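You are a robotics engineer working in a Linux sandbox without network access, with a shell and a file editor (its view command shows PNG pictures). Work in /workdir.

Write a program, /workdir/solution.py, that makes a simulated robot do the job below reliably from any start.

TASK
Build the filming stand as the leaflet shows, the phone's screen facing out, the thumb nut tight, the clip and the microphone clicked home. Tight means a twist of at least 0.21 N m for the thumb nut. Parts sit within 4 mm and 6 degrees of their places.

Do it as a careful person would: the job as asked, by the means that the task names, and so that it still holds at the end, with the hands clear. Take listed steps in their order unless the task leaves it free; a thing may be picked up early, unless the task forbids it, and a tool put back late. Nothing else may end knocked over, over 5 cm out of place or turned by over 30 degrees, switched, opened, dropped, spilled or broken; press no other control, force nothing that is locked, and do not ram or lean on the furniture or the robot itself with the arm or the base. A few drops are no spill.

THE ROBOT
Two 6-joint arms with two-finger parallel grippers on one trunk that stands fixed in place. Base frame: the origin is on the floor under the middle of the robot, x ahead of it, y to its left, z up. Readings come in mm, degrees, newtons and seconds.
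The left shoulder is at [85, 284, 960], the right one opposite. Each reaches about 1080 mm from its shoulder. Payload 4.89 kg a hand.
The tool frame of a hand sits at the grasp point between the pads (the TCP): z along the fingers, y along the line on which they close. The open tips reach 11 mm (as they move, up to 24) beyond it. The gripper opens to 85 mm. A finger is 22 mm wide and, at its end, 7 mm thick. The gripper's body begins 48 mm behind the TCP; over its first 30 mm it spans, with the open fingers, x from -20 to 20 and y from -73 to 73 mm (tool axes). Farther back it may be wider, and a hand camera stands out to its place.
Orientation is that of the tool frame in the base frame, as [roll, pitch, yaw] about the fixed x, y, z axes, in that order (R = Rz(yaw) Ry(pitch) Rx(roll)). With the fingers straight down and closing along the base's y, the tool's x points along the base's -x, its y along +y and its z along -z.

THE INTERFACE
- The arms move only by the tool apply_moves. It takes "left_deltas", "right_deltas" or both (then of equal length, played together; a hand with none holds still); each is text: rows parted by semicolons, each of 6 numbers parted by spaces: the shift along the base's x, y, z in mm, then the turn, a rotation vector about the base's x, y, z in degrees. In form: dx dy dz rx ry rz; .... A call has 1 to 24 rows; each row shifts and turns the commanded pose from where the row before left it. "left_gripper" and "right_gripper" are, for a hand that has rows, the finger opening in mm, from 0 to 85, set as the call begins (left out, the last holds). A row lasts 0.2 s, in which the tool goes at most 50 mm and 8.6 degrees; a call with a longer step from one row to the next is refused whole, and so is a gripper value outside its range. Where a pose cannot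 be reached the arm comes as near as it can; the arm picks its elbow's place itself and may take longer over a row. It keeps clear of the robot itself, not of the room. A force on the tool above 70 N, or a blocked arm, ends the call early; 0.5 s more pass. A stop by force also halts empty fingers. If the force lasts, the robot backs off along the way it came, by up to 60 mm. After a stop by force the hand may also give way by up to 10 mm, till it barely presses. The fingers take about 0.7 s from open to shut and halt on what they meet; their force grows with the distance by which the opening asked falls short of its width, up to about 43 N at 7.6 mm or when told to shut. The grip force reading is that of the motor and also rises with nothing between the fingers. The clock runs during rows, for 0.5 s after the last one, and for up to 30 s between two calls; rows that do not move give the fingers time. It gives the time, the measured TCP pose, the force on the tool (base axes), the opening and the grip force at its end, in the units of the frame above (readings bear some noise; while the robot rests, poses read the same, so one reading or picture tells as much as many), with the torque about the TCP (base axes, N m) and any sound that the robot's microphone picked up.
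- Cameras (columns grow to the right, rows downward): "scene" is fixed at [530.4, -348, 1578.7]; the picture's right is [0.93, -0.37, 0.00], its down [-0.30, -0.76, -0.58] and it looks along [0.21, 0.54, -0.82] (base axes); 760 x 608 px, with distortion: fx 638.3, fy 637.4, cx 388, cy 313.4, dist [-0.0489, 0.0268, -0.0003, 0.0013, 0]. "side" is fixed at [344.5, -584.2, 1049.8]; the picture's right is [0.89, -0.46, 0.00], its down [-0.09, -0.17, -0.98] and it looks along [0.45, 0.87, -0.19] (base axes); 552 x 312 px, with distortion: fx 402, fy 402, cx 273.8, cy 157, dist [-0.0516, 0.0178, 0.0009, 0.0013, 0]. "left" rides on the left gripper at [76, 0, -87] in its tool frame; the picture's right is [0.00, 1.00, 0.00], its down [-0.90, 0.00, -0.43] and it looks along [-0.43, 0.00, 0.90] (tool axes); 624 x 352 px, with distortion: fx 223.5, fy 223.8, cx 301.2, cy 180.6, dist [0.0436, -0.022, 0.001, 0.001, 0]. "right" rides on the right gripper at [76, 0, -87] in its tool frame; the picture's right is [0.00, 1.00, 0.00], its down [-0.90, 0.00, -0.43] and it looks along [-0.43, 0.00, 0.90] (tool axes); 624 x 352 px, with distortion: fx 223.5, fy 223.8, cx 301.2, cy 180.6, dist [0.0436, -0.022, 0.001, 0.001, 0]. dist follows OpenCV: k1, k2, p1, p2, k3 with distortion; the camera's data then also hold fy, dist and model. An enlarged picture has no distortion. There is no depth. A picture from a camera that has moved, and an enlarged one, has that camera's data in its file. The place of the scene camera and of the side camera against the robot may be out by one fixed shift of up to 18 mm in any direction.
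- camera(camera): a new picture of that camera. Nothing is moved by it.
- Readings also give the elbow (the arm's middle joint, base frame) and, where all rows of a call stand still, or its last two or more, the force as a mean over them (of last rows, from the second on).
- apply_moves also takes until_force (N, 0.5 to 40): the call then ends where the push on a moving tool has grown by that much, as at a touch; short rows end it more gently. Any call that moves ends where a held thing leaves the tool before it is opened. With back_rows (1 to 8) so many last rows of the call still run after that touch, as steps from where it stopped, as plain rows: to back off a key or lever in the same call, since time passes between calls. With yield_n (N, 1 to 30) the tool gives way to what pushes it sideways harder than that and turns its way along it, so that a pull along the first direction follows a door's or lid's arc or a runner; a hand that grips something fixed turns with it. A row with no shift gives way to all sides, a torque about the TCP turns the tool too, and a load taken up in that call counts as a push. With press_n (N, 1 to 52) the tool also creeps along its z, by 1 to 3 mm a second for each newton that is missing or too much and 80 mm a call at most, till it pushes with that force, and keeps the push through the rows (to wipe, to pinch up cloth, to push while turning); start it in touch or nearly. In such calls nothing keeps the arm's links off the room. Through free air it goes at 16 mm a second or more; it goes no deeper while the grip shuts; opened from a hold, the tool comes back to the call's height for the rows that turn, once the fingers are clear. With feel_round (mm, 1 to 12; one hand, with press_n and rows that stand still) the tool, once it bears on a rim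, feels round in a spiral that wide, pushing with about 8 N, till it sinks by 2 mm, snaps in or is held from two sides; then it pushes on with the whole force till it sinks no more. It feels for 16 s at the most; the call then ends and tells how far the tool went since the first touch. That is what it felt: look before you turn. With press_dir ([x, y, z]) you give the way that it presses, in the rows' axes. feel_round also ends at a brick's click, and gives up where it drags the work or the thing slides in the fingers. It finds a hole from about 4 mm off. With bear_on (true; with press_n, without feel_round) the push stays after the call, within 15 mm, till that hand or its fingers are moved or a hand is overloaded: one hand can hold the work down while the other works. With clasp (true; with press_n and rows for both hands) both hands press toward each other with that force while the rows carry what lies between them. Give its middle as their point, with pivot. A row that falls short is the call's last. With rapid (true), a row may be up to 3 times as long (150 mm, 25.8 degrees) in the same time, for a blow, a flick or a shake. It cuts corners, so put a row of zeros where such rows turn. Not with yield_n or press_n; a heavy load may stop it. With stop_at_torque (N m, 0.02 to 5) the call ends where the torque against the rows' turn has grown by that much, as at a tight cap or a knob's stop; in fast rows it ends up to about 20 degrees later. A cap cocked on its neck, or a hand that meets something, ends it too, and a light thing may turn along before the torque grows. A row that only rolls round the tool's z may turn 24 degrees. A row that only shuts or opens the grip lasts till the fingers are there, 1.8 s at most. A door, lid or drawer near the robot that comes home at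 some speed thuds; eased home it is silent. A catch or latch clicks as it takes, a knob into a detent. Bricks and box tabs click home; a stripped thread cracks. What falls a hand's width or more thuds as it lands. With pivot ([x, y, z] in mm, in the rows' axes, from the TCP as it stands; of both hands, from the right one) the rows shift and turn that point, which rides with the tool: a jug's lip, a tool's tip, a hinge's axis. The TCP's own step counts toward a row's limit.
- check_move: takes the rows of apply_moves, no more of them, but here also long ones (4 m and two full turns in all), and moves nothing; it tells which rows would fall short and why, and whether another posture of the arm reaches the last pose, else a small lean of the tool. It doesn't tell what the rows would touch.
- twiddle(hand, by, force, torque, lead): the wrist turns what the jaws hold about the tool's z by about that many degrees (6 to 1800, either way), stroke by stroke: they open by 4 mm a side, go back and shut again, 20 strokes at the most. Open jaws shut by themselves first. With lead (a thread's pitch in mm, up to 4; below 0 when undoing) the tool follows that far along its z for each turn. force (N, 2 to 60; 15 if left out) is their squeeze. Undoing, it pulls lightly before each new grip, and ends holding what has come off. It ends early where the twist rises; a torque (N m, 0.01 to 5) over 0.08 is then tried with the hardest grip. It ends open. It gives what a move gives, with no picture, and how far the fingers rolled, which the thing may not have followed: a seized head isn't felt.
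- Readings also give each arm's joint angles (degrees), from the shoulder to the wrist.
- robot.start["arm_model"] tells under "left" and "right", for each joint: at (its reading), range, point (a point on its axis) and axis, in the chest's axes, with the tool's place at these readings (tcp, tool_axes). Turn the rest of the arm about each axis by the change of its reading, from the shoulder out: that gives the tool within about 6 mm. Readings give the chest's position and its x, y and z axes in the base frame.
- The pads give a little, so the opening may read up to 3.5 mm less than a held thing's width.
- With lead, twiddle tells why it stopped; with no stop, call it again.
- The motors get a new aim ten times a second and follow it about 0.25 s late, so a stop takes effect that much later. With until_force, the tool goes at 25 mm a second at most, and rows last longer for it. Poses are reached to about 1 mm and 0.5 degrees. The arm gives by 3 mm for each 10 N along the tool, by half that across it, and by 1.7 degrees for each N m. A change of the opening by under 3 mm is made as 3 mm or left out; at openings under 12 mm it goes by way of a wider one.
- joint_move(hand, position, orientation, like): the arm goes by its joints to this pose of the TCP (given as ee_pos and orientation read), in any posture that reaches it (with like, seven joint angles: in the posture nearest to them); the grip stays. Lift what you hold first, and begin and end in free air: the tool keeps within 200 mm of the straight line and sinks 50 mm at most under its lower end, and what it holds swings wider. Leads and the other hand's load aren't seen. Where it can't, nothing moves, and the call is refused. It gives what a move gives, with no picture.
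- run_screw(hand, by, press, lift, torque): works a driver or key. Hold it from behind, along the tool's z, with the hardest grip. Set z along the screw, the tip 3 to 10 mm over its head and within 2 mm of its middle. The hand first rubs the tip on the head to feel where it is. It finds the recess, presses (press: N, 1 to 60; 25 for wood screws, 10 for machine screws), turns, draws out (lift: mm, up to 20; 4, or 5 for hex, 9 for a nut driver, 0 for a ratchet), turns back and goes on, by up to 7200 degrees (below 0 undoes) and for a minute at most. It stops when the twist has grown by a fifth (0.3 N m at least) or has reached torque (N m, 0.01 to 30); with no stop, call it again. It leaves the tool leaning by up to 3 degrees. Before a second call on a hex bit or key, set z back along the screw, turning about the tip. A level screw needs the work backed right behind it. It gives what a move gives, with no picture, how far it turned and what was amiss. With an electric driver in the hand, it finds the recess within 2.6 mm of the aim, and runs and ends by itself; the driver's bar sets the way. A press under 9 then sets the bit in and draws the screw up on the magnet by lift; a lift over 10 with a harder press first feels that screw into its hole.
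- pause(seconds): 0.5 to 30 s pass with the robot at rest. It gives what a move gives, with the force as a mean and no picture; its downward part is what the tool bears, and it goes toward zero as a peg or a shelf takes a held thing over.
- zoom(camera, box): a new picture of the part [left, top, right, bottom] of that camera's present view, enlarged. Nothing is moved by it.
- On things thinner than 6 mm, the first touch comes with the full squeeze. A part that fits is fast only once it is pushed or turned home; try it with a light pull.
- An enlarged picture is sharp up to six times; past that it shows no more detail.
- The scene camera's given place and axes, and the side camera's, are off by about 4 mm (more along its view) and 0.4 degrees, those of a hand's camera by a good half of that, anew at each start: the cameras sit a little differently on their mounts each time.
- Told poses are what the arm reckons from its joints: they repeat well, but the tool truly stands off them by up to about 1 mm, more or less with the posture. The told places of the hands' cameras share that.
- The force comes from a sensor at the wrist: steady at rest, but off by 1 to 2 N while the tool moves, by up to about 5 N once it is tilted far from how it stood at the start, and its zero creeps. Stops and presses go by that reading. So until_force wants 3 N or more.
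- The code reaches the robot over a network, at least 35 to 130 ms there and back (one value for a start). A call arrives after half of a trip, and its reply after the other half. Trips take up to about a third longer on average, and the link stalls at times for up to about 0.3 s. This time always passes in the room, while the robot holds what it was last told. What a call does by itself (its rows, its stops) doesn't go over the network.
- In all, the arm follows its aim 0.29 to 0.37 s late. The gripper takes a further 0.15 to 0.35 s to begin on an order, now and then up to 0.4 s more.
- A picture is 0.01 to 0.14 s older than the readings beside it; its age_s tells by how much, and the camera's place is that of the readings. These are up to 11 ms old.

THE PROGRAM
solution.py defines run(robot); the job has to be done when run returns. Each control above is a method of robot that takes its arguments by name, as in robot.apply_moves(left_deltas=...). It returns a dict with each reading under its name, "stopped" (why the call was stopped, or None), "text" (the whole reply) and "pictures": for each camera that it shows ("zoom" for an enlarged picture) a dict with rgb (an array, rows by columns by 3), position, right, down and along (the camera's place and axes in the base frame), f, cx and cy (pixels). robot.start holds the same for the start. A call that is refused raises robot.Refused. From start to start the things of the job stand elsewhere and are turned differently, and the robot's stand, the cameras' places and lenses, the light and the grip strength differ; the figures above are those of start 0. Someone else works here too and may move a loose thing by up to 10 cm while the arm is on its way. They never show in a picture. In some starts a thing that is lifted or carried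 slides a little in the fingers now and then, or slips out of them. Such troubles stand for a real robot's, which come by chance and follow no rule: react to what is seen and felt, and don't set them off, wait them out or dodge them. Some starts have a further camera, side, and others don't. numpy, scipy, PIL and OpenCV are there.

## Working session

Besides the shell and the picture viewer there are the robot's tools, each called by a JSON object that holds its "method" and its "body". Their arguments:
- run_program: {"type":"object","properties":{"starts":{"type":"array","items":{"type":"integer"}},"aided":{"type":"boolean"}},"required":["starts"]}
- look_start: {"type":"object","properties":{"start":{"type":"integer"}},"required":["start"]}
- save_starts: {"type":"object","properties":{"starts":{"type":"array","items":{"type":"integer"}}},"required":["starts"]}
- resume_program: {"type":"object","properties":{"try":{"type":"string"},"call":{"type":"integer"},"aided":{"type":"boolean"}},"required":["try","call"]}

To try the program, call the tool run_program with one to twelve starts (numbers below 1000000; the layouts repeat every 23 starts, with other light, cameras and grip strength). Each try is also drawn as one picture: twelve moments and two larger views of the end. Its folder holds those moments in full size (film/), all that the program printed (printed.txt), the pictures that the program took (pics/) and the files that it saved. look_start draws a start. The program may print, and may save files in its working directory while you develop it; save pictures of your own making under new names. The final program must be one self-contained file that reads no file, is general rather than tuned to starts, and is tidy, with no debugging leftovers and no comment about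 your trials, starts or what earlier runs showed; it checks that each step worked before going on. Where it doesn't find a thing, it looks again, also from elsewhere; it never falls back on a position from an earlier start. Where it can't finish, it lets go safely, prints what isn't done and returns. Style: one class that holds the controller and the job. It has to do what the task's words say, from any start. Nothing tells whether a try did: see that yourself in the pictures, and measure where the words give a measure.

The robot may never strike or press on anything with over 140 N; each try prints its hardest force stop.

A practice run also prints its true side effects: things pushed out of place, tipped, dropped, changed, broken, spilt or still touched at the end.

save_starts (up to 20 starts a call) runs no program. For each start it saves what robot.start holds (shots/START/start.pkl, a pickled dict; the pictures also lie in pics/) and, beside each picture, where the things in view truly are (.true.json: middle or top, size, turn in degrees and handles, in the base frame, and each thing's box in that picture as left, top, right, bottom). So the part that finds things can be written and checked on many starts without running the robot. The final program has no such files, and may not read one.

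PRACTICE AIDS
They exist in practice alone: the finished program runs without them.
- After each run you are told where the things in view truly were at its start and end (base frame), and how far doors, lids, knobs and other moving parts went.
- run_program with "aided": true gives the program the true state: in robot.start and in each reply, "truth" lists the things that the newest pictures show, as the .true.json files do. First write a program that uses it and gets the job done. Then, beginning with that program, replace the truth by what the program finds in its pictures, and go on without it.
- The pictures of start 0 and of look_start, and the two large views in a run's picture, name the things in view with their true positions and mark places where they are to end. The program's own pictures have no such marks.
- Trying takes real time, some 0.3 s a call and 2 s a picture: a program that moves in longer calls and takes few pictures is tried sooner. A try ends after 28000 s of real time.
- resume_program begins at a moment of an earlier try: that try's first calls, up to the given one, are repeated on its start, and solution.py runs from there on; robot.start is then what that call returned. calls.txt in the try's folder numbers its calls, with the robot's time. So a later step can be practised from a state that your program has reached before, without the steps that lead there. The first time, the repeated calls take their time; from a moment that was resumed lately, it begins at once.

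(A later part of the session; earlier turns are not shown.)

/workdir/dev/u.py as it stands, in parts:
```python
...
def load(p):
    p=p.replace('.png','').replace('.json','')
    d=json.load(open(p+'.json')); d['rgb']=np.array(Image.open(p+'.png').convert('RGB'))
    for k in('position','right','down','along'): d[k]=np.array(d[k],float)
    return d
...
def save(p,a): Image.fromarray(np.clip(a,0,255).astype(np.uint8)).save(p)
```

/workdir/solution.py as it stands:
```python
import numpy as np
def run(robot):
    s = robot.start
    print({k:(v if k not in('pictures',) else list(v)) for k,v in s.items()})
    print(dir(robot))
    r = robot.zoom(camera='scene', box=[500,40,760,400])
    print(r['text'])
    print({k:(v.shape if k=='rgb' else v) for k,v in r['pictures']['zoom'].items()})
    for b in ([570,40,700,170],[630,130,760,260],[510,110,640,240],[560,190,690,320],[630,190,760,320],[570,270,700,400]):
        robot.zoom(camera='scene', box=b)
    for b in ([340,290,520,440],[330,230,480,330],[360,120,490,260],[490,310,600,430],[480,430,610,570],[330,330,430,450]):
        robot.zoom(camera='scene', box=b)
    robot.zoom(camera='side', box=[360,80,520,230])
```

View /workdir/dev/leaf.png

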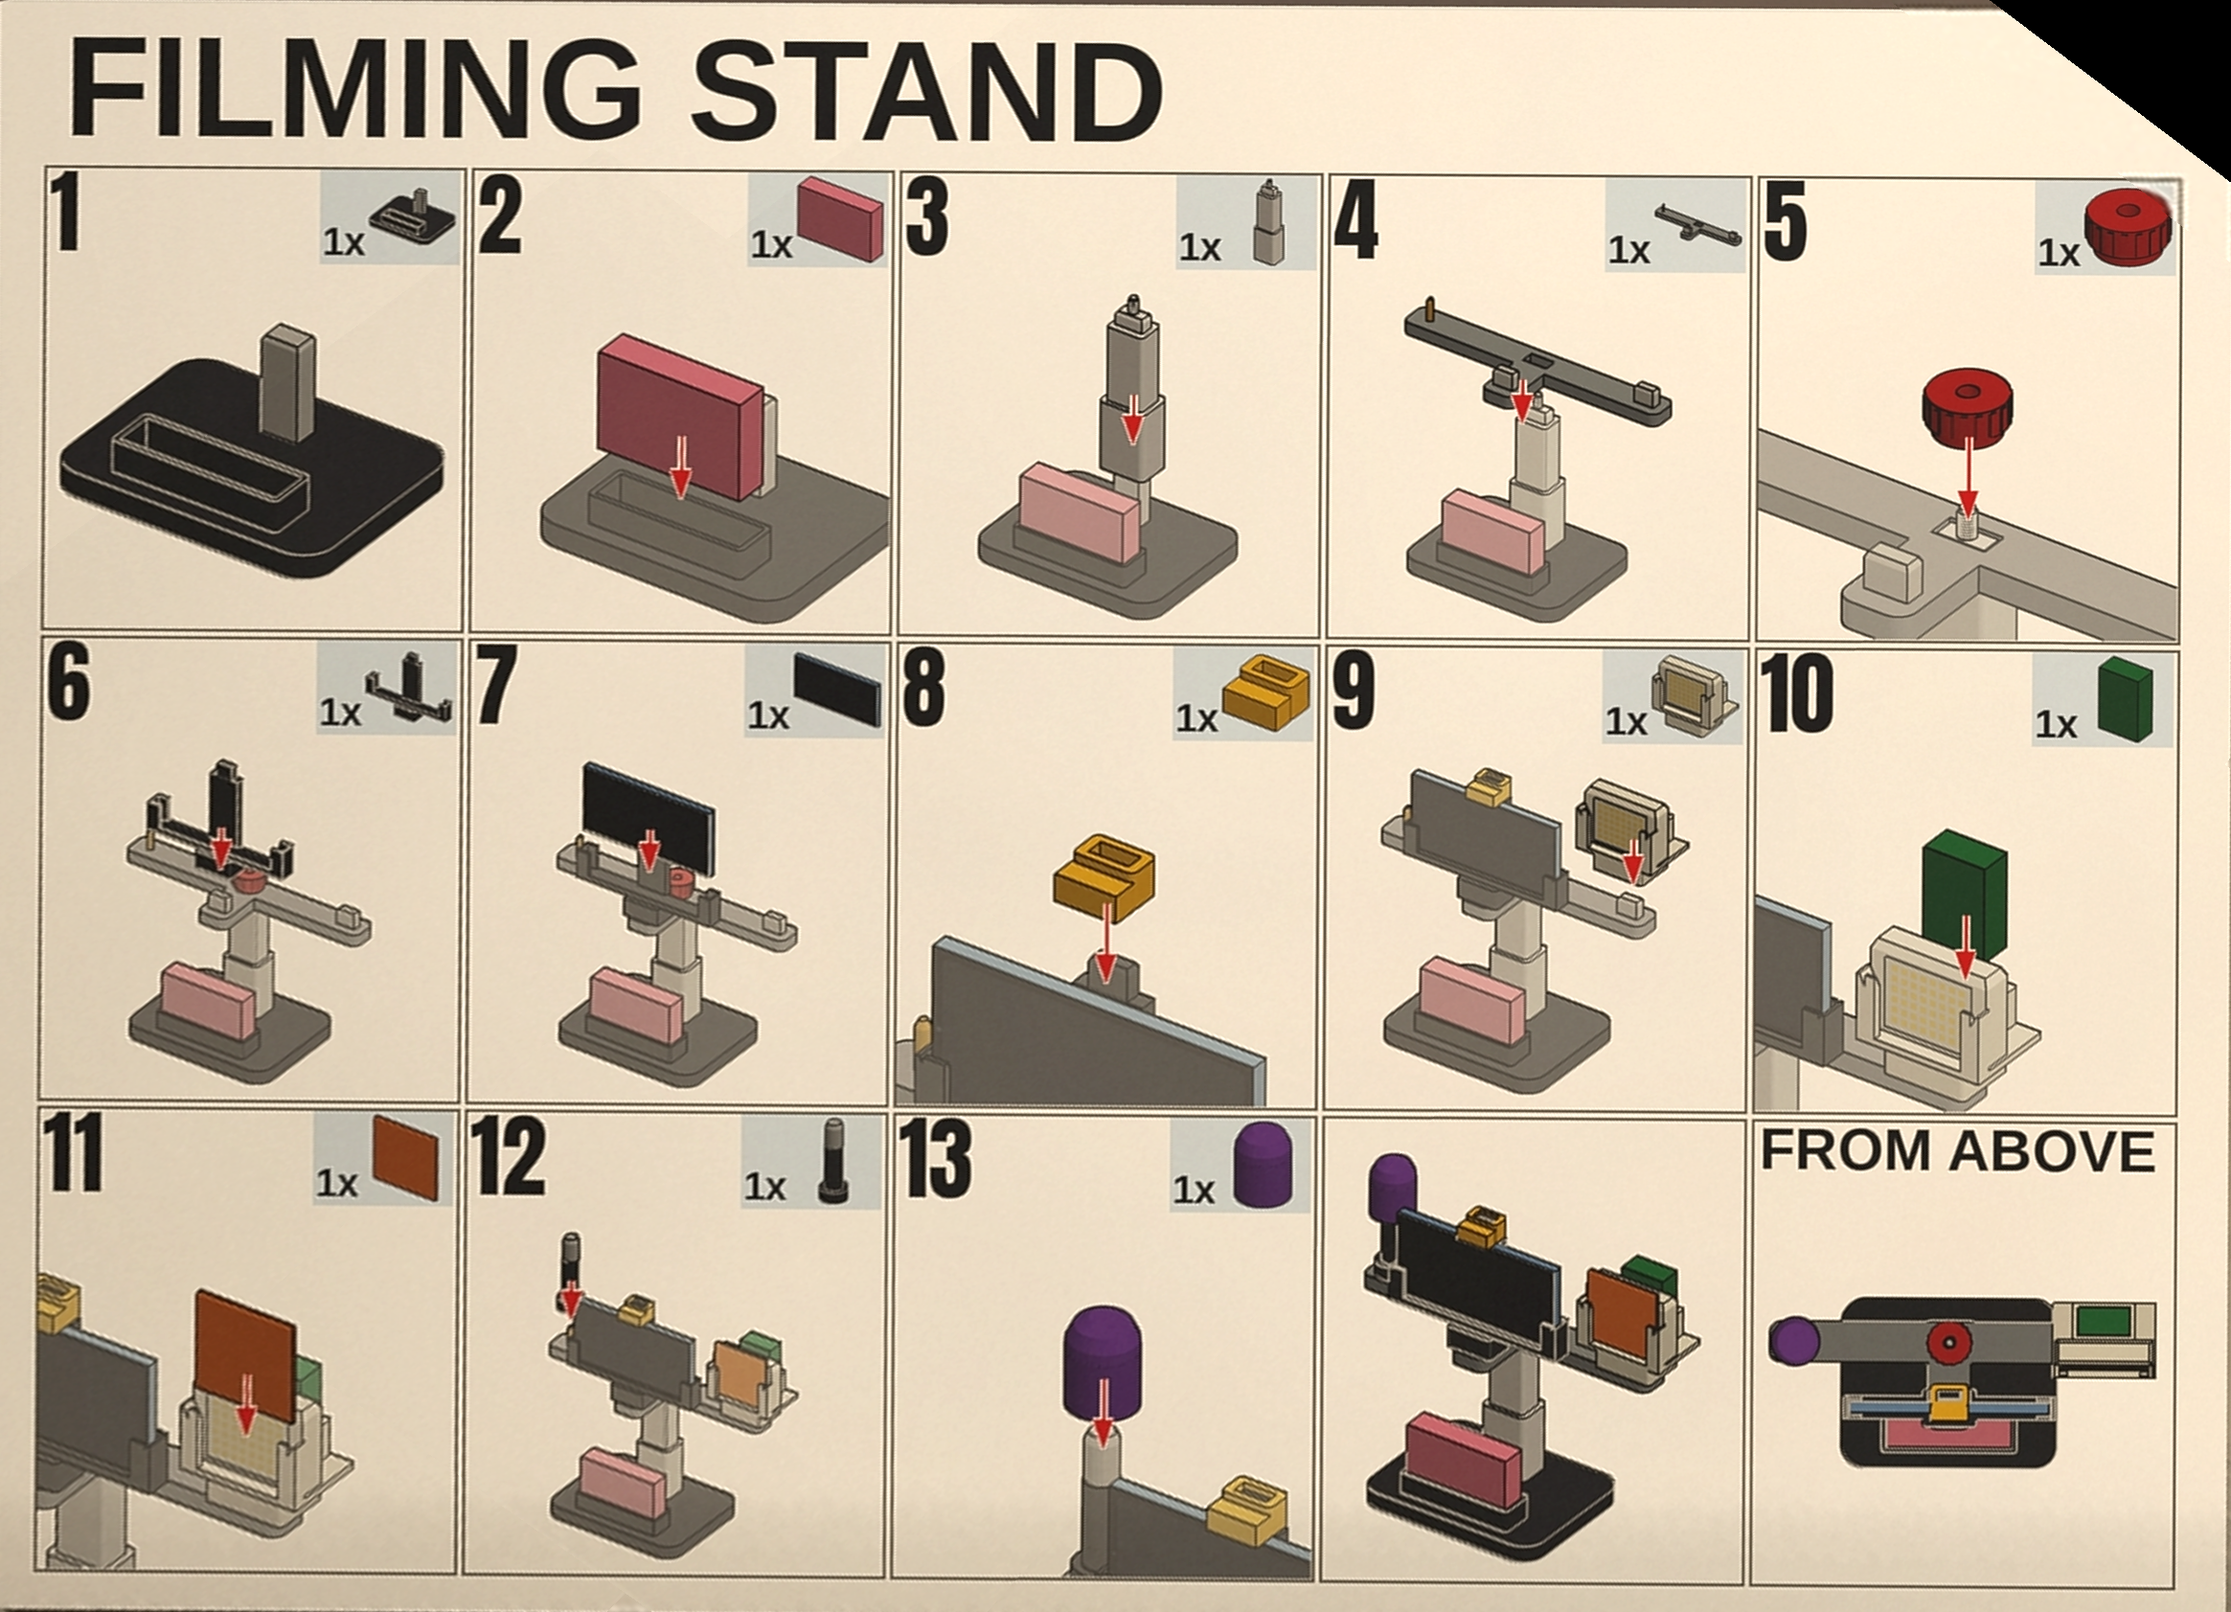

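```bash
cd /workdir; cat > dev/mont.py <<'EOF'
import sys; sys.path.insert(0,'dev')
from u import *
def mont(ims,cols,scale=1.0):
    ims=[cv2.resize(i,None,fx=scale,fy=scale,interpolation=cv2.INTER_AREA) if scale!=1 else i for i in ims]
    h=max(i.shape[0] for i in ims);w=max(i.shape[1] for i in ims)
    rows=(len(ims)+cols-1)//cols
    o=np.zeros((rows*h,cols*w,3),np.uint8)
    for k,i in enumerate(ims): o[k//cols*h:k//cols*h+i.shape[0],k%cols*w:k%cols*w+i.shape[1]]=i
    return o
if __name__=='__main__':
    out=sys.argv[1];cols=int(sys.argv[2]);sc=float(sys.argv[3])
    save(out,mont([np.array(Image.open(p).convert('RGB')) for p in sys.argv[4:]],cols,sc))
EOF
python3 dev/mont.py dev/m1.png 3 0.85 shots/{1,2,3,4,5,6}/pics/000_scene.png
python3 dev/mont.py dev/m2.png 3 0.85 shots/{7,8,9,10,11}/pics/000_scene.png
python3 - <<'EOF'
import json,glob,pickle
for s in range(12):
    th={}
    for f in glob.glob(f'shots/{s}/pics/*.true.json'):
        for t in json.load(open(f))['things']: th[t['name']]=t
    st=pickle.load(open(f'shots/{s}/start.pkl','rb'))
    print('==',s,st['chest position'],st['left_ee_pos'],st['right_ee_pos'],st['pictures']['scene']['position'],st['pictures']['scene']['f'],st['pictures']['left']['f'],st['pictures']['left']['rgb'].shape,st['pictures']['scene']['rgb'].shape)
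    if s<5:
      for n,t in th.items(): print('  ',n,t['centre'],t.get('size'),t.get('yaw'),t.get('tilt'),t.get('foot_top_z'))
EOF
```

```text
== 0 [0.0, -0.1, 960.0] [541.3, 370.4, 1085.9] [545.6, -127.3, 1040.5] [ 530.4 -348.  1578.7] 638.3 223.5 (352, 624, 3) (608, 760, 3)
   filming stand base [780.0, 81.0, 775.0] [160.0, 125.0, 71.0] 95.0 0 [740.0, 811.0]
   power bank [698.0, -100.0, 770.0] [92.0, 22.0, 60.0] -146.0 0 [740.0, 800.0]
   stand pole [850.0, 466.0, 812.0] [40.0, 32.0, 144.0] 47.0 0 [740.0, 884.0]
   cross bar [775.0, 233.0, 757.0] [266.0, 79.0, 34.0] 4.0 0 [740.0, 774.0]
   phone cradle [897.0, 12.0, 794.0] [156.0, 28.0, 109.0] 97.0 0 [740.0, 849.0]
   phone [800.0, -157.0, 781.0] [147.0, 8.0, 71.0] -81.0 0 [746.0, 817.0]
   video light [825.0, 355.0, 777.0] [76.0, 55.0, 74.0] 71.0 0 [740.0, 814.0]
   light battery [672.0, 562.0, 768.0] [38.0, 20.0, 56.0] -156.0 0 [740.0, 796.0]
   warm filter [838.0, -151.0, 777.0] [64.0, 3.0, 62.0] -81.0 3 [746.0, 808.0]
   foam windscreen [663.0, 131.0, 763.0] [36.0, 36.0, 47.0] -74.0 0 [740.0, 787.0]
   thumb nut [959.0, 35.0, 748.0] [32.0, 32.0, 17.0] -56.0 0 [740.0, 757.0]
   phone clip [671.0, 17.0, 748.0] [28.0, 27.0, 16.0] -40.0 0 [740.0, 756.0]
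   microphone [945.0, 347.0, 752.0] [28.0, 28.0, 84.0] 53.0 95 [734.0, 769.0]
   cheese waffle [714.0, -377.0, 789.0] None None None None
   door lever [289.0, 672.0, 1021.0] None None None None
== 1 [-0.0, -0.1, 960.0] [497.7, 397.1, 1056.1] [435.4, -498.2, 1054.7] [ 267.1 -590.1 1634.1] 528.2 223.5 (352, 624, 3) (608, 760, 3)
   filming stand base [816.0, 95.0, 775.0] [160.0, 125.0, 71.0] 149.0 0 [740.0, 811.0]
   power bank [883.0, -67.0, 770.0] [92.0, 22.0, 60.0] -59.0 0 [740.0, 800.0]
   stand pole [775.0, 335.0, 812.0] [40.0, 32.0, 144.0] -6.0 0 [740.0, 884.0]
   cross bar [795.0, 245.0, 757.0] [266.0, 79.0, 34.0] 0.0 0 [740.0, 774.0]
   phone cradle [965.0, -90.0, 794.0] [156.0, 28.0, 109.0] 98.0 0 [740.0, 849.0]
   phone [755.0, -133.0, 781.0] [147.0, 8.0, 71.0] -81.0 0 [746.0, 817.0]
   video light [785.0, 504.0, 777.0] [76.0, 55.0, 74.0] 72.0 0 [740.0, 814.0]
   light battery [917.0, 429.0, 768.0] [38.0, 20.0, 56.0] -72.0 0 [740.0, 796.0]
   warm filter [793.0, -127.0, 777.0] [64.0, 3.0, 62.0] -81.0 3 [746.0, 808.0]
   foam windscreen [703.0, 346.0, 763.0] [36.0, 36.0, 47.0] 16.0 0 [740.0, 787.0]
   thumb nut [1005.0, 101.0, 748.0] [32.0, 32.0, 17.0] 13.0 0 [740.0, 757.0]
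   phone clip [654.0, 17.0, 748.0] [28.0, 27.0, 16.0] -163.0 0 [740.0, 756.0]
   microphone [967.0, 365.0, 752.0] [28.0, 28.0, 84.0] -175.0 95 [734.0, 769.0]
   door lever [289.0, 672.0, 1021.0] None None None None
   cheese waffle [714.0, -377.0, 789.0] None None None None
   sausage patty [730.0, -507.0, 759.0] [60.0, 60.0, 15.0] -90.0 0 [752.0, 767.0]
== 2 [0.2, 0.2, 960.0] [468.5, -72.9, 1063.8] [350.3, -893.9, 1087.2] [-162.1 -615.8 1491.4] 783.4 223.5 (352, 624, 3) (608, 760, 3)
   filming stand base [606.0, -618.0, 775.0] [160.0, 125.0, 71.0] -54.0 0 [740.0, 811.0]
   power bank [240.0, -689.0, 770.0] [92.0, 22.0, 60.0] -164.0 0 [740.0, 800.0]
   stand pole [812.0, -227.0, 812.0] [40.0, 32.0, 144.0] 75.0 0 [740.0, 884.0]
   cross bar [648.0, -419.0, 757.0] [266.0, 79.0, 34.0] -46.0 0 [740.0, 774.0]
   phone cradle [523.0, -813.0, 794.0] [156.0, 28.0, 109.0] -159.0 0 [740.0, 849.0]
   phone [398.0, -666.0, 781.0] [147.0, 8.0, 71.0] -153.0 0 [746.0, 817.0]
   video light [762.0, -361.0, 777.0] [76.0, 55.0, 74.0] -126.0 0 [740.0, 814.0]
   light battery [466.0, -531.0, 768.0] [38.0, 20.0, 56.0] 144.0 0 [740.0, 796.0]
   warm filter [416.0, -700.0, 777.0] [64.0, 3.0, 62.0] -153.0 3 [746.0, 808.0]
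   foam windscreen [824.0, -476.0, 763.0] [36.0, 36.0, 47.0] 179.0 0 [740.0, 787.0]
   thumb nut [309.0, -603.0, 748.0] [32.0, 32.0, 17.0] -167.0 0 [740.0, 757.0]
   phone clip [678.0, -309.0, 748.0] [28.0, 27.0, 16.0] 0.0 0 [740.0, 756.0]
   microphone [504.0, -445.0, 752.0] [28.0, 28.0, 84.0] -85.0 95 [734.0, 769.0]
   door lever [609.0, 200.0, 1021.0] None None None None
   cheese waffle [214.0, -796.0, 789.0] None None None None
   green plate [318.0, -948.0, 749.0] [170.0, 170.0, 18.0] -135.0 0 [740.0, 758.0]
== 3 [0.2, 0.1, 960.0] [414.6, 376.9, 1071.1] [658.3, -68.9, 1001.9] [ 460.1 -926.5 1518.2] 783.4 223.5 (352, 624, 3) (608, 760, 3)
   filming stand base [827.0, 43.0, 775.0] [160.0, 125.0, 71.0] 69.0 0 [740.0, 811.0]
   power bank [738.0, -211.0, 770.0] [92.0, 22.0, 60.0] -120.0 0 [740.0, 800.0]
   stand pole [1015.0, 283.0, 812.0] [40.0, 32.0, 144.0] 17.0 0 [740.0, 884.0]
   cross bar [862.0, 198.0, 757.0] [266.0, 79.0, 34.0] 1.0 0 [740.0, 774.0]
   phone cradle [963.0, 5.0, 794.0] [156.0, 28.0, 109.0] -92.0 0 [740.0, 849.0]
   phone [835.0, -160.0, 781.0] [147.0, 8.0, 71.0] -87.0 0 [746.0, 817.0]
   video light [811.0, 302.0, 777.0] [76.0, 55.0, 74.0] -134.0 0 [740.0, 814.0]
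   light battery [937.0, 497.0, 768.0] [38.0, 20.0, 56.0] 79.0 0 [740.0, 796.0]
   warm filter [874.0, -158.0, 777.0] [64.0, 3.0, 62.0] -87.0 3 [746.0, 808.0]
   foam windscreen [714.0, 467.0, 763.0] [36.0, 36.0, 47.0] -10.0 0 [740.0, 787.0]
   thumb nut [1016.0, -89.0, 748.0] [32.0, 32.0, 17.0] 179.0 0 [740.0, 757.0]
   phone clip [683.0, -36.0, 748.0] [28.0, 27.0, 16.0] 128.0 0 [740.0, 756.0]
   microphone [894.0, 415.0, 752.0] [28.0, 28.0, 84.0] -136.0 95 [734.0, 769.0]
   door lever [339.0, 622.0, 1021.0] None None None None
   slotted wooden rest [855.0, -159.0, 751.0] [120.0, 70.0, 22.0] -87.0 0 [740.0, 762.0]
   cheese waffle [764.0, -361.0, 789.0] None None None None
== 4 [0.0, 0.0, 959.9] [443.8, 470.8, 1047.1] [554.6, -78.7, 1034.7] [1165.3  452.3 1630.7] 609.1 223.5 (352, 624, 3) (608, 760, 3)
   filming stand base [804.0, 112.0, 775.0] [160.0, 125.0, 71.0] 9.0 0 [740.0, 811.0]
   power bank [730.0, -171.0, 770.0] [92.0, 22.0, 60.0] 70.0 0 [740.0, 800.0]
   stand pole [887.0, 448.0, 812.0] [40.0, 32.0, 144.0] -130.0 0 [740.0, 884.0]
   cross bar [778.0, 273.0, 757.0] [266.0, 79.0, 34.0] -6.0 0 [740.0, 774.0]
   phone cradle [905.0, -201.0, 794.0] [156.0, 28.0, 109.0] 180.0 0 [740.0, 849.0]
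   phone [812.0, -67.0, 781.0] [147.0, 8.0, 71.0] -80.0 0 [746.0, 817.0]
   video light [777.0, 491.0, 777.0] [76.0, 55.0, 74.0] 1.0 0 [740.0, 814.0]
   light battery [817.0, 410.0, 768.0] [38.0, 20.0, 56.0] 90.0 0 [740.0, 796.0]
   warm filter [850.0, -60.0, 777.0] [64.0, 3.0, 62.0] -80.0 3 [746.0, 808.0]
   foam windscreen [950.0, 306.0, 763.0] [36.0, 36.0, 47.0] 1.0 0 [740.0, 787.0]
   thumb nut [960.0, -23.0, 748.0] [32.0, 32.0, 17.0] 100.0 0 [740.0, 757.0]
   phone clip [681.0, 40.0, 748.0] [28.0, 27.0, 16.0] 90.0 0 [740.0, 756.0]
   microphone [650.0, 404.0, 752.0] [28.0, 28.0, 84.0] -1.0 95 [734.0, 769.0]
   door lever [289.0, 672.0, 1021.0] None None None None
   cheese waffle [714.0, -311.0, 789.0] None None None None
   slotted wooden rest [832.0, -64.0, 751.0] [120.0, 70.0, 22.0] -80.0 0 [740.0, 762.0]
== 5 [-0.0, 0.1, 959.9] [485.9, 427.1, 1024.1] [553.8, -87.1, 1040.8] [ 582.1 -529.8 1448.5] 655.6 223.5 (352, 624, 3) (608, 760, 3)
== 6 [-0.0, 0.1, 960.0] [546.8, 350.8, 1011.9] [559.4, -30.6, 1093.0] [ 624.8 -520.  1508.8] 561.6 223.5 (352, 624, 3) (608, 760, 3)
== 7 [-0.0, -0.0, 959.9] [472.5, -42.3, 1003.4] [349.3, -901.5, 1064.4] [-539.8 -750.  1552.7] 783.4 223.5 (352, 624, 3) (608, 760, 3)
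== 8 [-0.0, -0.0, 960.1] [519.4, 482.7, 1004.0] [556.6, -61.5, 1081.4] [ 671.7 -530.5 1488.8] 619.5 223.5 (352, 624, 3) (608, 760, 3)
== 9 [-0.1, 0.2, 960.0] [558.3, 51.7, 1060.5] [491.7, -562.3, 1064.0] [ 819.8 -854.1 1599.6] 500.2 223.5 (352, 624, 3) (608, 760, 3)
== 10 [0.2, 0.1, 959.9] [384.9, -49.6, 1090.4] [207.3, -918.6, 1001.9] [  165.9 -1278.2  1407.7] 742.3 223.5 (352, 624, 3) (608, 760, 3)
== 11 [-0.1, -0.0, 959.9] [537.7, 375.5, 1000.8] [556.7, -61.8, 1059.0] [ 595.6 -485.5 1537.7] 630.7 223.5 (352, 624, 3) (608, 760, 3)
```

View /workdir/dev/m1.png

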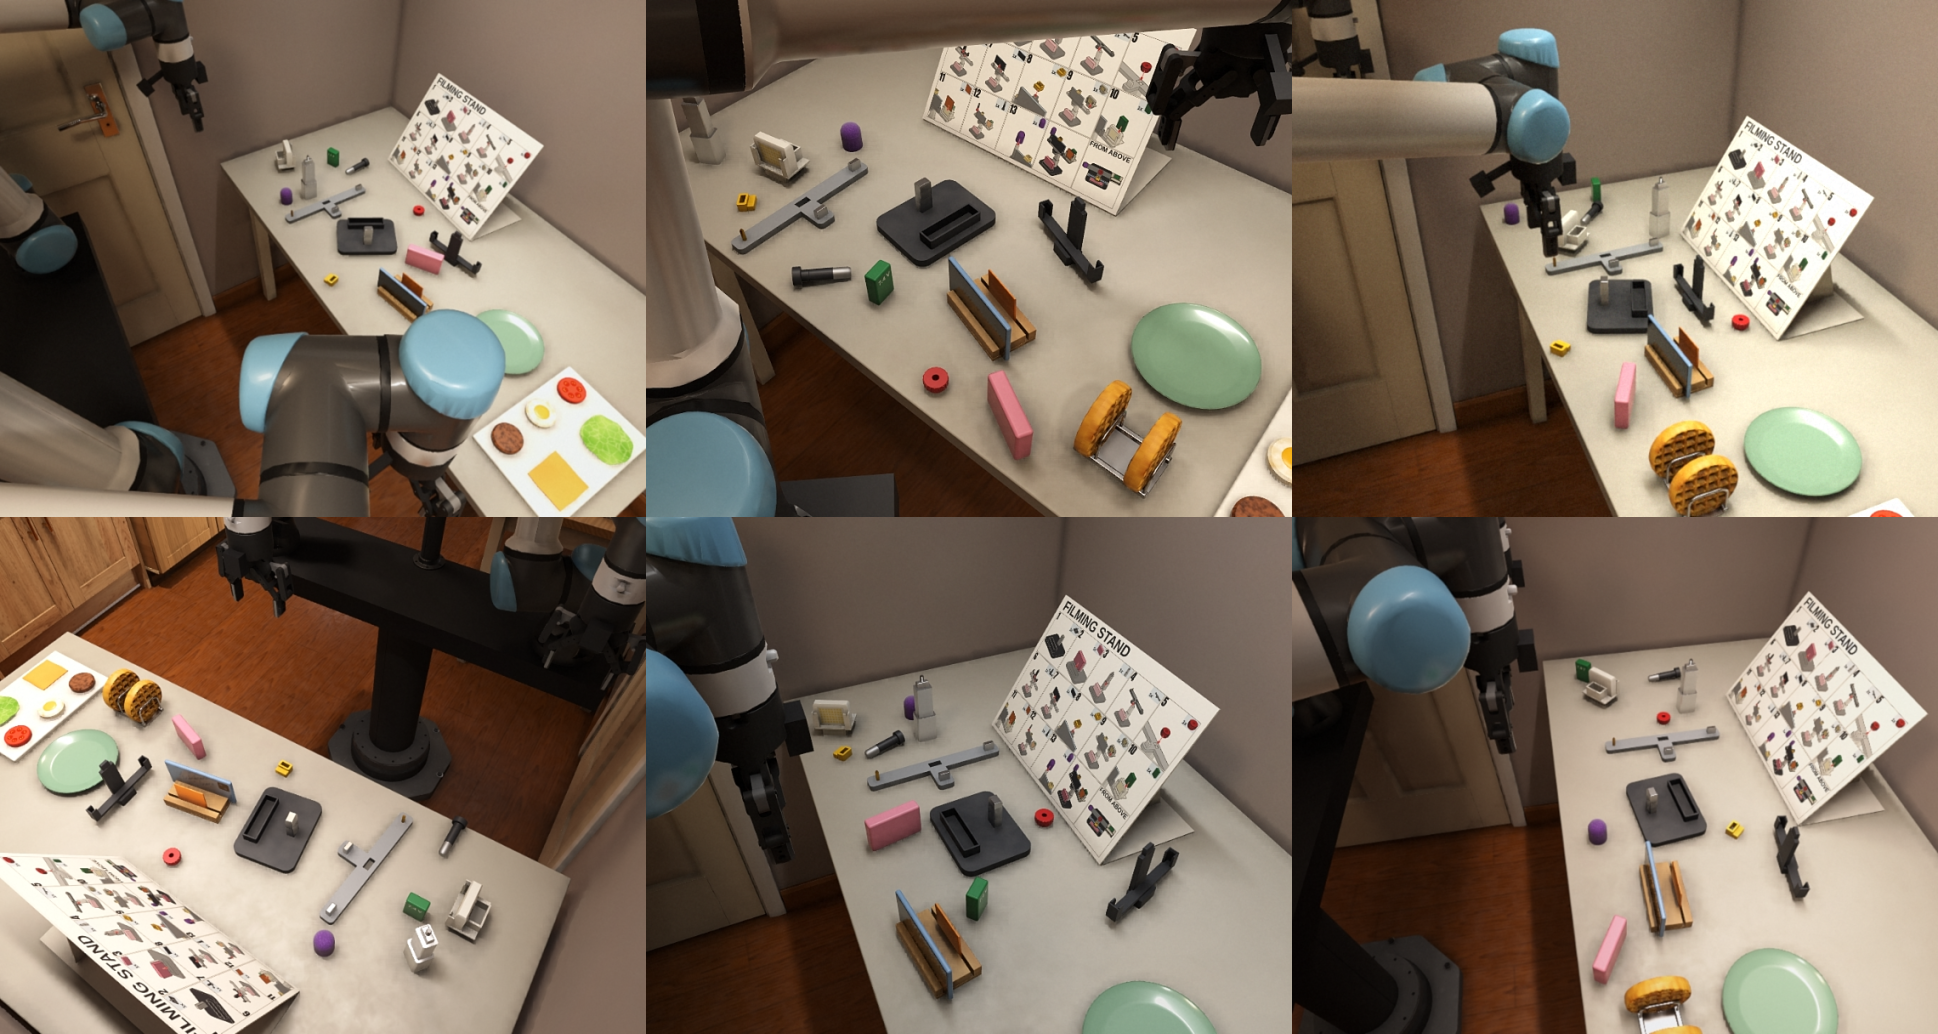

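View /workdir/dev/m2.png

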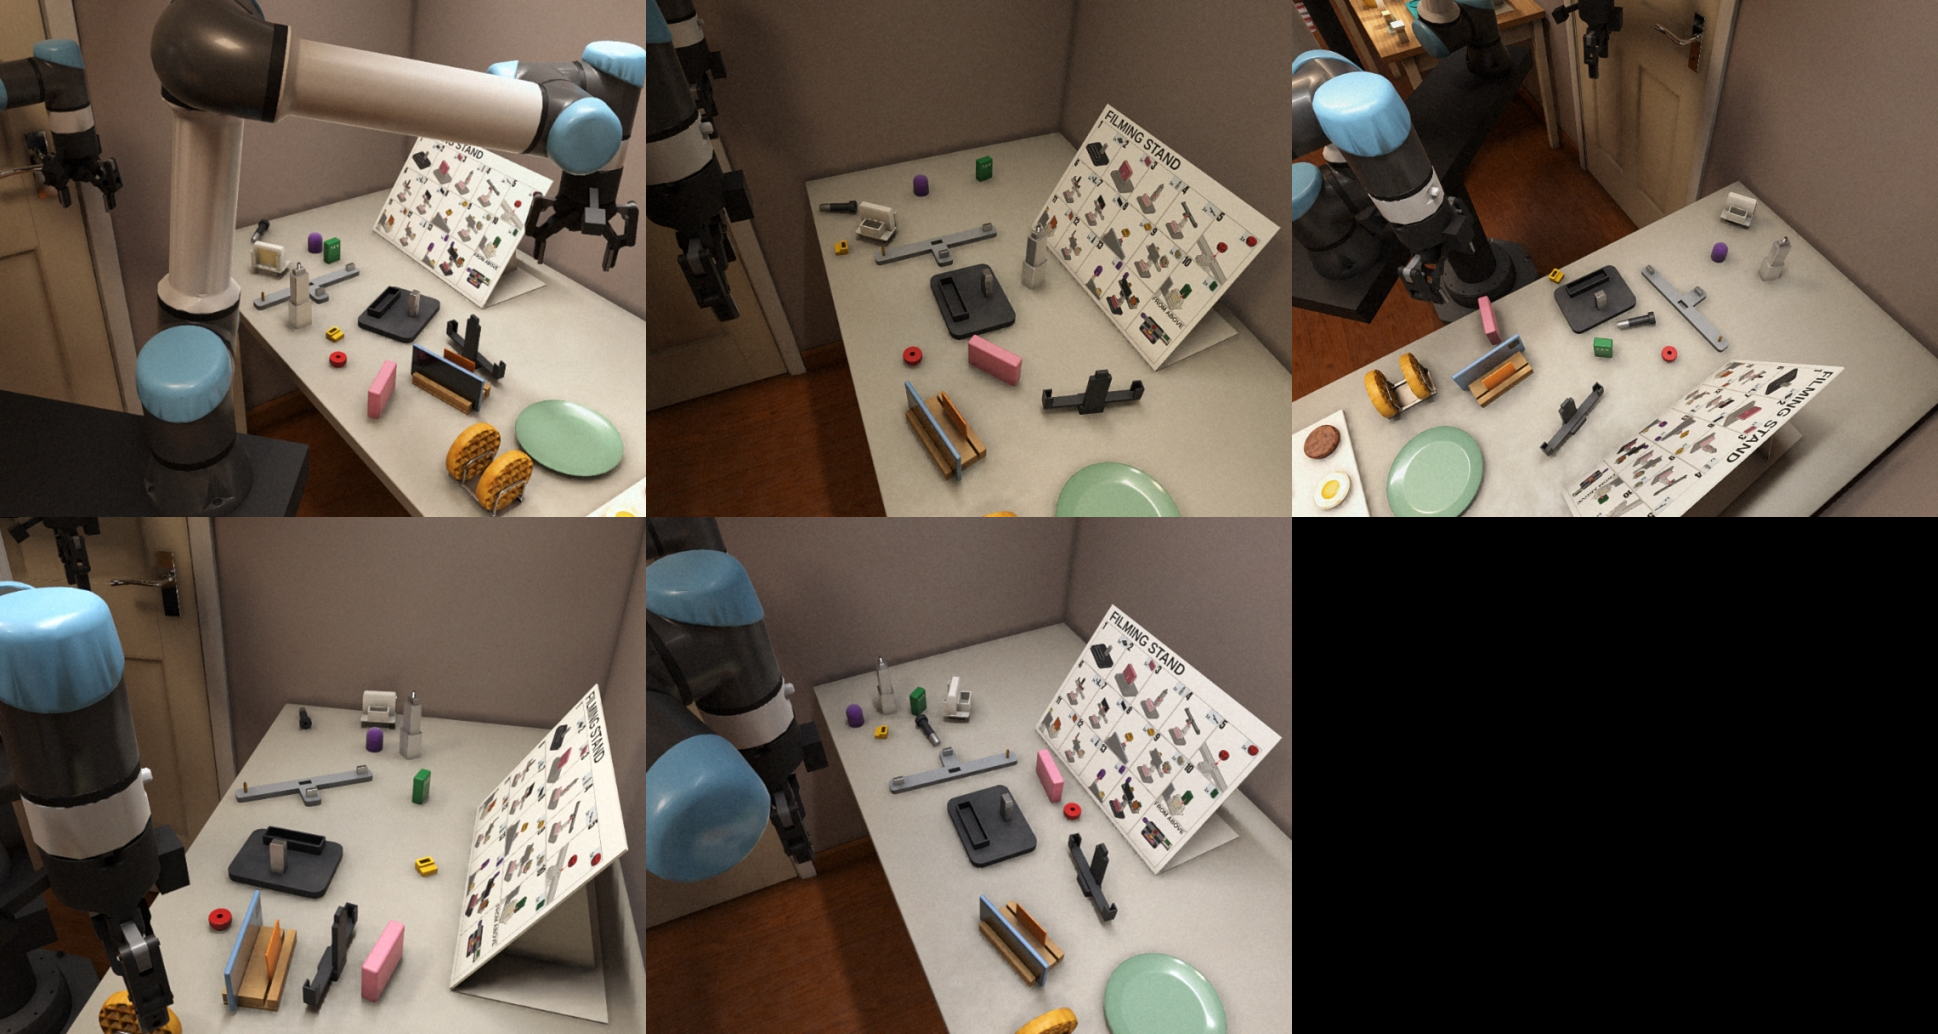

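```bash
cd /workdir; cat >> dev/u.py <<'EOF'
SHORT={'filming stand base':'base','power bank':'bank','stand pole':'pole','cross bar':'bar','phone cradle':'cradle','phone':'phone','video light':'light','light battery':'battery','warm filter':'filter','foam windscreen':'foam','thumb nut':'nut','phone clip':'clip','microphone':'mic','slotted wooden rest':'rest'}
def truth(s):
    th={}
    for f in glob.glob(f'/workdir/shots/{s}/pics/*.true.json'):
        for t in json.load(open(f))['things']: th[SHORT.get(t['name'],t['name'])]=t
    return th
EOF
python3 - <<'EOF'
import sys; sys.path.insert(0,'dev')
from u import *
for s in range(12):
    th=truth(s); d=th.get('door lever')
    print('==',s,d and (d['pivot'],d['axis']))
    o=''
    for n in SHORT.values():
        if n in th:
            t=th[n];c=np.array(t['centre'][:2])
            o+='%s(%d,%d,%d°|L%d R%d) '%(n,*c,t['yaw'],np.linalg.norm(c-[60,420]),np.linalg.norm(c-[60,-420]))
    print(o)
EOF
```

```text
== 0 ([328.0, 652.0, 1020.0], [0.0, -1.0, 0.0])
base(780,81,95°|L795 R877) bank(698,-100,-146°|L823 R713) pole(850,466,47°|L791 R1187) bar(775,233,4°|L739 R968) cradle(897,12,97°|L931 R941) phone(800,-157,-81°|L938 R785) light(825,355,71°|L767 R1088) battery(672,562,-156°|L628 R1157) filter(838,-151,-81°|L965 R823) foam(663,131,-74°|L668 R816) nut(959,35,-56°|L977 R1007) clip(671,17,-40°|L731 R751) mic(945,347,53°|L888 R1171) 
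== 1 ([328.0, 652.0, 1020.0], [0.0, -1.0, 0.0])
base(816,95,149°|L822 R914) bank(883,-67,-59°|L956 R895) pole(775,335,-6°|L720 R1039) bar(795,245,0°|L755 R991) cradle(965,-90,98°|L1038 R963) phone(755,-133,-81°|L888 R751) light(785,504,72°|L729 R1174) battery(917,429,-72°|L857 R1206) filter(793,-127,-81°|L914 R789) foam(703,346,16°|L647 R1000) nut(1005,101,13°|L997 R1079) clip(654,17,-163°|L717 R737) mic(967,365,-175°|L908 R1199) 
== 2 ([622.0, 158.0, 1020.0], [-0.71, -0.71, 0.0])
base(606,-618,-54°|L1172 R580) bank(240,-689,-164°|L1123 R323) pole(812,-227,75°|L992 R776) bar(648,-419,-46°|L1024 R588) cradle(523,-813,-159°|L1317 R607) phone(398,-666,-153°|L1137 R418) light(762,-361,-126°|L1050 R704) battery(466,-531,144°|L1034 R420) filter(416,-700,-153°|L1175 R452) foam(824,-476,179°|L1177 R766) nut(309,-603,-167°|L1052 R309) clip(678,-309,0°|L955 R627) mic(504,-445,-85°|L972 R444) 
== 3 ([378.0, 602.0, 1020.0], [0.0, -1.0, 0.0])
base(827,43,69°|L854 R895) bank(738,-211,-120°|L926 R709) pole(1015,283,17°|L964 R1185) bar(862,198,1°|L832 R1012) cradle(963,5,-92°|L993 R998) phone(835,-160,-87°|L968 R817) light(811,302,-134°|L760 R1041) battery(937,497,79°|L880 R1268) filter(874,-158,-87°|L998 R855) foam(714,467,-10°|L655 R1102) nut(1016,-89,179°|L1083 R1011) clip(683,-36,128°|L772 R731) mic(894,415,-136°|L834 R1180) rest(855,-159,-87°|L983 R836) 
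== 4 ([328.0, 652.0, 1020.0], [0.0, -1.0, 0.0])
base(804,112,9°|L805 R914) bank(730,-171,70°|L893 R714) pole(887,448,-130°|L827 R1198) bar(778,273,-6°|L732 R997) cradle(905,-201,180°|L1048 R872) phone(812,-67,-80°|L895 R830) light(777,491,1°|L720 R1159) battery(817,410,90°|L757 R1123) filter(850,-60,-80°|L924 R868) foam(950,306,1°|L897 R1148) nut(960,-23,100°|L1003 R983) clip(681,40,90°|L728 R772) mic(650,404,-1°|L590 R1013) rest(832,-64,-80°|L911 R850) 
== 5 ([328.0, 652.0, 1020.0], [0.0, -1.0, 0.0])
base(848,72,-87°|L861 R928) bank(715,121,-171°|L720 R849) pole(860,372,-1°|L801 R1125) bar(842,241,1°|L802 R1023) cradle(1022,-146,19°|L1116 R1000) phone(684,-117,-82°|L823 R693) light(696,471,-27°|L638 R1094) battery(783,-70,42°|L873 R803) filter(722,-111,-82°|L848 R730) foam(859,454,67°|L799 R1184) nut(964,55,92°|L974 R1021) clip(686,376,-143°|L627 R1012) mic(768,362,-164°|L710 R1054) rest(704,-114,-82°|L836 R713) 
== 6 ([328.0, 652.0, 1020.0], [0.0, -1.0, 0.0])
base(815,53,96°|L839 R890) bank(659,-224,-122°|L879 R630) pole(940,356,3°|L882 R1173) bar(858,225,0°|L821 R1026) cradle(1007,-111,82°|L1085 R996) phone(749,-136,-92°|L885 R745) light(741,433,131°|L681 R1091) battery(709,520,139°|L656 R1142) filter(787,-138,-92°|L916 R779) foam(673,12,-67°|L736 R749) nut(876,321,-134°|L821 R1102) clip(936,-23,40°|L981 R961) mic(917,485,-177°|L859 R1246) rest(769,-137,-92°|L901 R763) 
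== 7 ([622.0, 158.0, 1020.0], [-0.71, -0.71, 0.0])
base(612,-630,162°|L1186 R590) bank(346,-636,170°|L1094 R358) pole(544,-435,137°|L982 R484) bar(656,-436,-43°|L1043 R596) cradle(494,-787,40°|L1282 R568) phone(389,-741,-121°|L1206 R459) light(729,-316,-101°|L994 R677) battery(807,-441,-38°|L1139 R747) filter(422,-761,-121°|L1235 R497) foam(848,-390,-110°|L1130 R788) nut(433,-539,-17°|L1028 R391) clip(510,-515,-30°|L1037 R459) mic(888,-233,178°|L1054 R848) 
== 8 ([378.0, 652.0, 1020.0], [0.0, -1.0, 0.0])
base(902,109,-91°|L897 R994) bank(883,-51,-53°|L948 R901) pole(1035,119,-158°|L1020 R1114) bar(889,260,0°|L844 R1072) cradle(1001,-167,166°|L1109 R974) phone(749,-142,-77°|L889 R742) light(779,363,139°|L721 R1063) battery(1074,487,-167°|L1016 R1360) filter(786,-133,-77°|L912 R780) foam(913,484,-54°|L855 R1242) nut(762,19,2°|L808 R827) clip(697,342,-96°|L641 R993) mic(714,481,155°|L656 R1113) rest(768,-138,-77°|L901 R762) 
== 9 ([764.0, 300.0, 1020.0], [-0.71, -0.71, 0.0])
base(646,-382,-138°|L993 R587) bank(443,-499,123°|L995 R391) pole(1032,-226,25°|L1167 R991) bar(860,-339,141°|L1102 R804) cradle(678,-659,64°|L1243 R662) phone(486,-592,-128°|L1098 R459) light(946,-63,168°|L1009 R955) battery(698,-506,-173°|L1124 R643) filter(516,-616,-128°|L1131 R496) foam(911,-198,-60°|L1051 R879) nut(833,-481,-131°|L1187 R775) clip(543,-344,75°|L903 R488) mic(749,-422,-156°|L1087 R689) rest(502,-604,-128°|L1115 R478) 
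== 10 None
base(515,-587,131°|L1105 R484) bank(514,-849,31°|L1347 R624) pole(901,-409,81°|L1180 R841) bar(648,-427,-15°|L1031 R588) cradle(465,-804,-143°|L1289 R558) phone(369,-746,-131°|L1206 R449) light(926,-263,141°|L1102 R880) battery(815,-552,-152°|L1230 R766) filter(398,-771,-131°|L1238 R487) foam(854,-349,-89°|L1105 R797) nut(372,-651,82°|L1115 R388) clip(696,-715,-9°|L1301 R701) mic(792,-160,66°|L933 R776) 
== 11 ([378.0, 652.0, 1020.0], [0.0, -1.0, 0.0])
base(865,64,-93°|L880 R939) bank(1012,110,81°|L1001 R1089) pole(797,470,84°|L738 R1155) bar(859,241,174°|L818 R1036) cradle(962,-119,-99°|L1050 R950) phone(788,-172,-75°|L938 R769) light(939,392,-121°|L879 R1196) battery(859,433,37°|L799 R1168) filter(825,-162,-75°|L961 R807) foam(717,455,-58°|L657 R1094) nut(1017,27,-176°|L1034 R1056) clip(757,392,-115°|L697 R1070) mic(851,348,-84°|L794 R1102) rest(807,-167,-75°|L950 R788) 
```

```bash
cd /workdir; python3 - <<'EOF'
import pickle,numpy as np
from scipy.spatial.transform import Rotation as Rot
np.set_printoptions(precision=2,suppress=True)
for s in (0,2):
  st=pickle.load(open(f'shots/{s}/start.pkl','rb'))
  for h in('left','right'):
    m=st['arm_model'][h]
    T=np.eye(4)
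    print(h,m['at'])
    for a,p,ax in zip(m['at'],m['point'],m['axis']):
        ax=np.array(ax);p=np.array(p)
        if not ax.any(): continue
        print(T[:3,:3]@p+T[:3,3],T[:3,:3]@ax)
        R=Rot.from_rotvec(-np.radians(a)*ax/np.linalg.norm(ax)).as_matrix()
        M=np.eye(4);M[:3,:3]=R;M[:3,3]=p-R@p
        T=T@M
    print('tcp',T[:3,:3]@m['tcp']+T[:3,3]);print((T[:3,:3]@np.array(m['tool_axes']).T).T)
for s in range(12):
  st=pickle.load(open(f'shots/{s}/start.pkl','rb'))
  print(s,st['left_joint angles'],st['right_joint angles'],st['left_orientation'],st['right_orientation'], st['pictures']['left']['cx'],st['pictures']['left']['dist'])
EOF
```

```text
left [-10.25, -3.12, 0.0, 101.38, 98.23, 89.93, -10.27]
[ 60. 420.   0.] [ 0.  0. -1.]
[ 60.04 281.99   0.  ] [0. 1. 0.]
[ 60.02 413.   425.03] [ 0.  1. -0.]
[ 60.01 412.99 816.98] [-0. -1. -0.]
[ 60.01 285.97 816.98] [ 1. -0.  0.]
[160.03 185.91 816.95] [ 0.  1. -0.]
tcp [160.07  43.91 816.97]
[[-1.  0. -0.]
 [ 0. -0. -1.]
 [-0. -1.  0.]]
right [17.43, 9.63, 0.0, 94.61, 104.25, 89.99, 17.42]
[  60. -420.    0.] [0. 0. 1.]
[  60.05 -281.98    0.  ] [0. 1. 0.]
[  59.98 -412.96  424.98] [0. 1. 0.]
[  59.96 -413.05  816.93] [-0. -1. -0.]
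[  60.01 -286.03  816.93] [-1.  0. -0.]
[ 160.   -186.02  816.97] [0. 1. 0.]
tcp [160.09 -44.02 816.94]
[[-1.  0.  0.]
 [ 0. -0.  1.]
 [ 0.  1.  0.]]
left [38.28, 18.99, 0.0, 79.22, 98.19, 90.02, 38.3]
[ 60. 420.   0.] [ 0.  0. -1.]
[ 59.98 282.02   0.  ] [0. 1. 0.]
[ 59.99 412.98 425.03] [ 0.  1. -0.]
[ 60.02 413.04 816.95] [-0. -1. -0.]
[ 60.09 286.08 816.95] [ 1. -0.  0.]
[159.99 186.1  817.  ] [ 0.  1. -0.]
tcp [159.98  44.1  817.07]
[[-1.  0. -0.]
 [ 0. -0. -1.]
 [-0. -1.  0.]]
right [-72.48, 6.91, 0.0, 90.8, 97.63, 89.97, -72.46]
[  60. -420.    0.] [0. 0. 1.]
[  60.04 -282.01    0.  ] [0. 1. 0.]
[  59.96 -412.95  424.98] [0. 1. 0.]
[  59.87 -413.    817.01] [-0. -1. -0.]
[  59.89 -286.01  817.01] [-1.  0. -0.]
[ 159.87 -185.95  817.02] [-0.  1. -0.]
tcp [159.87 -43.95 817.01]
[[-1. -0. -0.]
 [-0.  0.  1.]
 [-0.  1. -0.]]
0 [-10.2, -3.1, 0.0, 101.4, 98.2, 89.9, -10.3] [17.4, 9.6, 0.0, 94.6, 104.3, 90.0, 17.4] [-179.9, 0.0, -180.0] [180.0, 0.0, 180.0] 301.2 [ 0.04 -0.02  0.    0.    0.  ]
1 [-14.9, -8.9, 0.0, 111.0, 102.0, 90.0, -14.9] [-32.2, -17.3, 0.0, 117.5, 100.2, 90.0, -32.2] [180.0, 0.0, 179.9] [180.0, 0.0, -180.0] 301.2 [ 0.04 -0.02  0.    0.    0.  ]
2 [38.3, 19.0, 0.0, 79.2, 98.2, 90.0, 38.3] [-72.5, 6.9, 0.0, 90.8, 97.6, 90.0, -72.5] [-180.0, 0.0, -180.0] [179.9, 0.0, 180.0] 301.2 [ 0.04 -0.02  0.    0.    0.  ]
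3 [-15.1, -21.9, 0.0, 117.9, 95.9, 90.0, -15.1] [19.3, 28.0, 0.0, 75.5, 103.5, 90.0, 19.3] [180.0, 0.0, -180.0] [-180.0, 0.0, 180.0] 301.2 [ 0.04 -0.02  0.    0.    0.  ]
4 [-27.8, -16.6, 0.0, 118.1, 101.5, 90.0, -27.8] [21.7, 14.4, 0.0, 89.6, 104.0, 90.0, 21.8] [180.0, 0.0, 179.9] [180.0, 0.0, 179.9] 301.2 [ 0.04 -0.02  0.    0.    0.  ]
5 [-19.4, -9.7, 0.0, 116.5, 106.8, 89.9, -19.3] [21.0, 13.4, 0.0, 90.0, 103.5, 90.0, 21.0] [-179.9, 0.1, -180.0] [179.9, 0.1, -180.0] 301.2 [ 0.04 -0.02  0.    0.    0.  ]
6 [-7.8, 0.5, 0.0, 109.1, 109.6, 90.0, -7.8] [25.7, 17.5, 0.0, 77.0, 94.6, 90.0, 25.7] [-180.0, 0.0, -180.0] [179.9, 0.1, 180.0] 301.2 [ 0.04 -0.02  0.    0.    0.  ]
7 [35.8, 18.0, 0.0, 89.6, 107.6, 90.0, 35.8] [-72.8, 8.1, 0.0, 92.8, 101.1, 90.0, -72.8] [180.0, 0.0, -180.0] [-179.9, 0.0, 180.0] 301.2 [ 0.04 -0.02  0.    0.    0.  ]
8 [-24.6, -3.1, 0.0, 113.8, 110.6, 90.0, -24.6] [23.2, 14.8, 0.0, 82.1, 96.9, 90.0, 23.3] [-180.0, 0.0, -180.0] [180.0, 0.0, 179.9] 301.2 [ 0.04 -0.02  0.    0.    0.  ]
9 [24.0, 16.2, 0.0, 83.5, 99.7, 90.0, 24.0] [-35.4, -6.8, 0.0, 108.0, 101.2, 90.0, -35.4] [180.0, 0.0, 180.0] [180.0, 0.0, -180.0] 301.2 [ 0.04 -0.02  0.    0.    0.  ]
10 [41.7, 8.9, 0.0, 88.1, 97.0, 90.0, 41.8] [-88.5, 4.8, 0.0, 106.0, 110.8, 90.0, -88.5] [180.0, 0.0, 180.0] [180.0, 0.0, -180.0] 301.2 [ 0.04 -0.02  0.    0.    0.  ]
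11 [-10.9, -0.7, 0.0, 111.9, 111.3, 90.0, -11.0] [23.2, 15.2, 0.0, 84.9, 100.2, 90.0, 23.3] [-180.0, 0.0, 179.9] [179.9, 0.1, 179.9] 301.2 [ 0.04 -0.02  0.    0.    0.  ]
```

```bash
cd /workdir; cat > dev/ex0.py <<'EOF'
import numpy as np, time, os, sys
from scipy.spatial.transform import Rotation as Rot
def pose_of(r,h):
    T=np.eye(4);T[:3,:3]=Rot.from_euler('xyz',r[h+'_orientation'],degrees=True).as_matrix();T[:3,3]=r[h+'_ee_pos'];return T
def run(robot):
    print(os.getcwd(), os.listdir('.'), os.path.exists('/workdir/dev/u.py'), os.cpu_count())
    t=time.time()
    r=robot.apply_moves(left_deltas='40 0 0 0 0 0;40 0 0 0 0 0;40 0 0 0 0 0;40 0 0 0 0 0')
    print(time.time()-t, r['text'], list(r), list(r['pictures']))
    for i in range(3):
        t=time.time()
        r=robot.apply_moves(left_deltas='0 0 0 0 0 0')
        print(time.time()-t, r['time'], r['left_ee_pos'], r['left_orientation'], r['left_wrist_force'])
    for i in range(4):
        t=time.time()
        r=robot.apply_moves(left_deltas='0.3 0 0 0 0 0')
        print(time.time()-t, r['time'], r['left_ee_pos'], r['left_orientation'], r['left_wrist_force'])
    t=time.time()
    r=robot.pause(seconds=0.5)
    print(time.time()-t, r['text'])
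    t=time.time()
    r=robot.camera(camera='left')
    print(time.time()-t, r['text'], list(r))
    for b in([200,100,304,159],[200,100,300,200],[250,120,290,142],[0,0,624,352],[-20,-10,200,120]):
        t=time.time()
        try:
            r=robot.zoom(camera='left',box=b)
            print(time.time()-t, r['text'],{k:(v.shape if k=='rgb' else v) for k,v in r['pictures']['zoom'].items()})
        except robot.Refused as e: print('ref',e)
    t=time.time()
    r=robot.check_move(left_deltas='400 0 0 0 0 0; 0 0 0 0 0 200')
    print(time.time()-t, r)
    t=time.time()
    r=robot.apply_moves(left_deltas=';'.join(['0 0 0 0 0 8']*12),left_gripper=20)
    print(time.time()-t, r['time'], r['left_ee_pos'], r['left_orientation'], r['left_wrist_force'],r['left_width'])
    r=robot.camera(camera='left')
    t=time.time()
    r=robot.joint_move(hand='right',position=[600,-300,1000],orientation=[180,0,120])
    print(time.time()-t, r['text'])
    t=time.time(); a=np.random.rand(1000,1000); 
    for i in range(10): a@a
    print('matmul',time.time()-t)
EOF
cp dev/ex0.py solution.py
```

```text
(no output)
```

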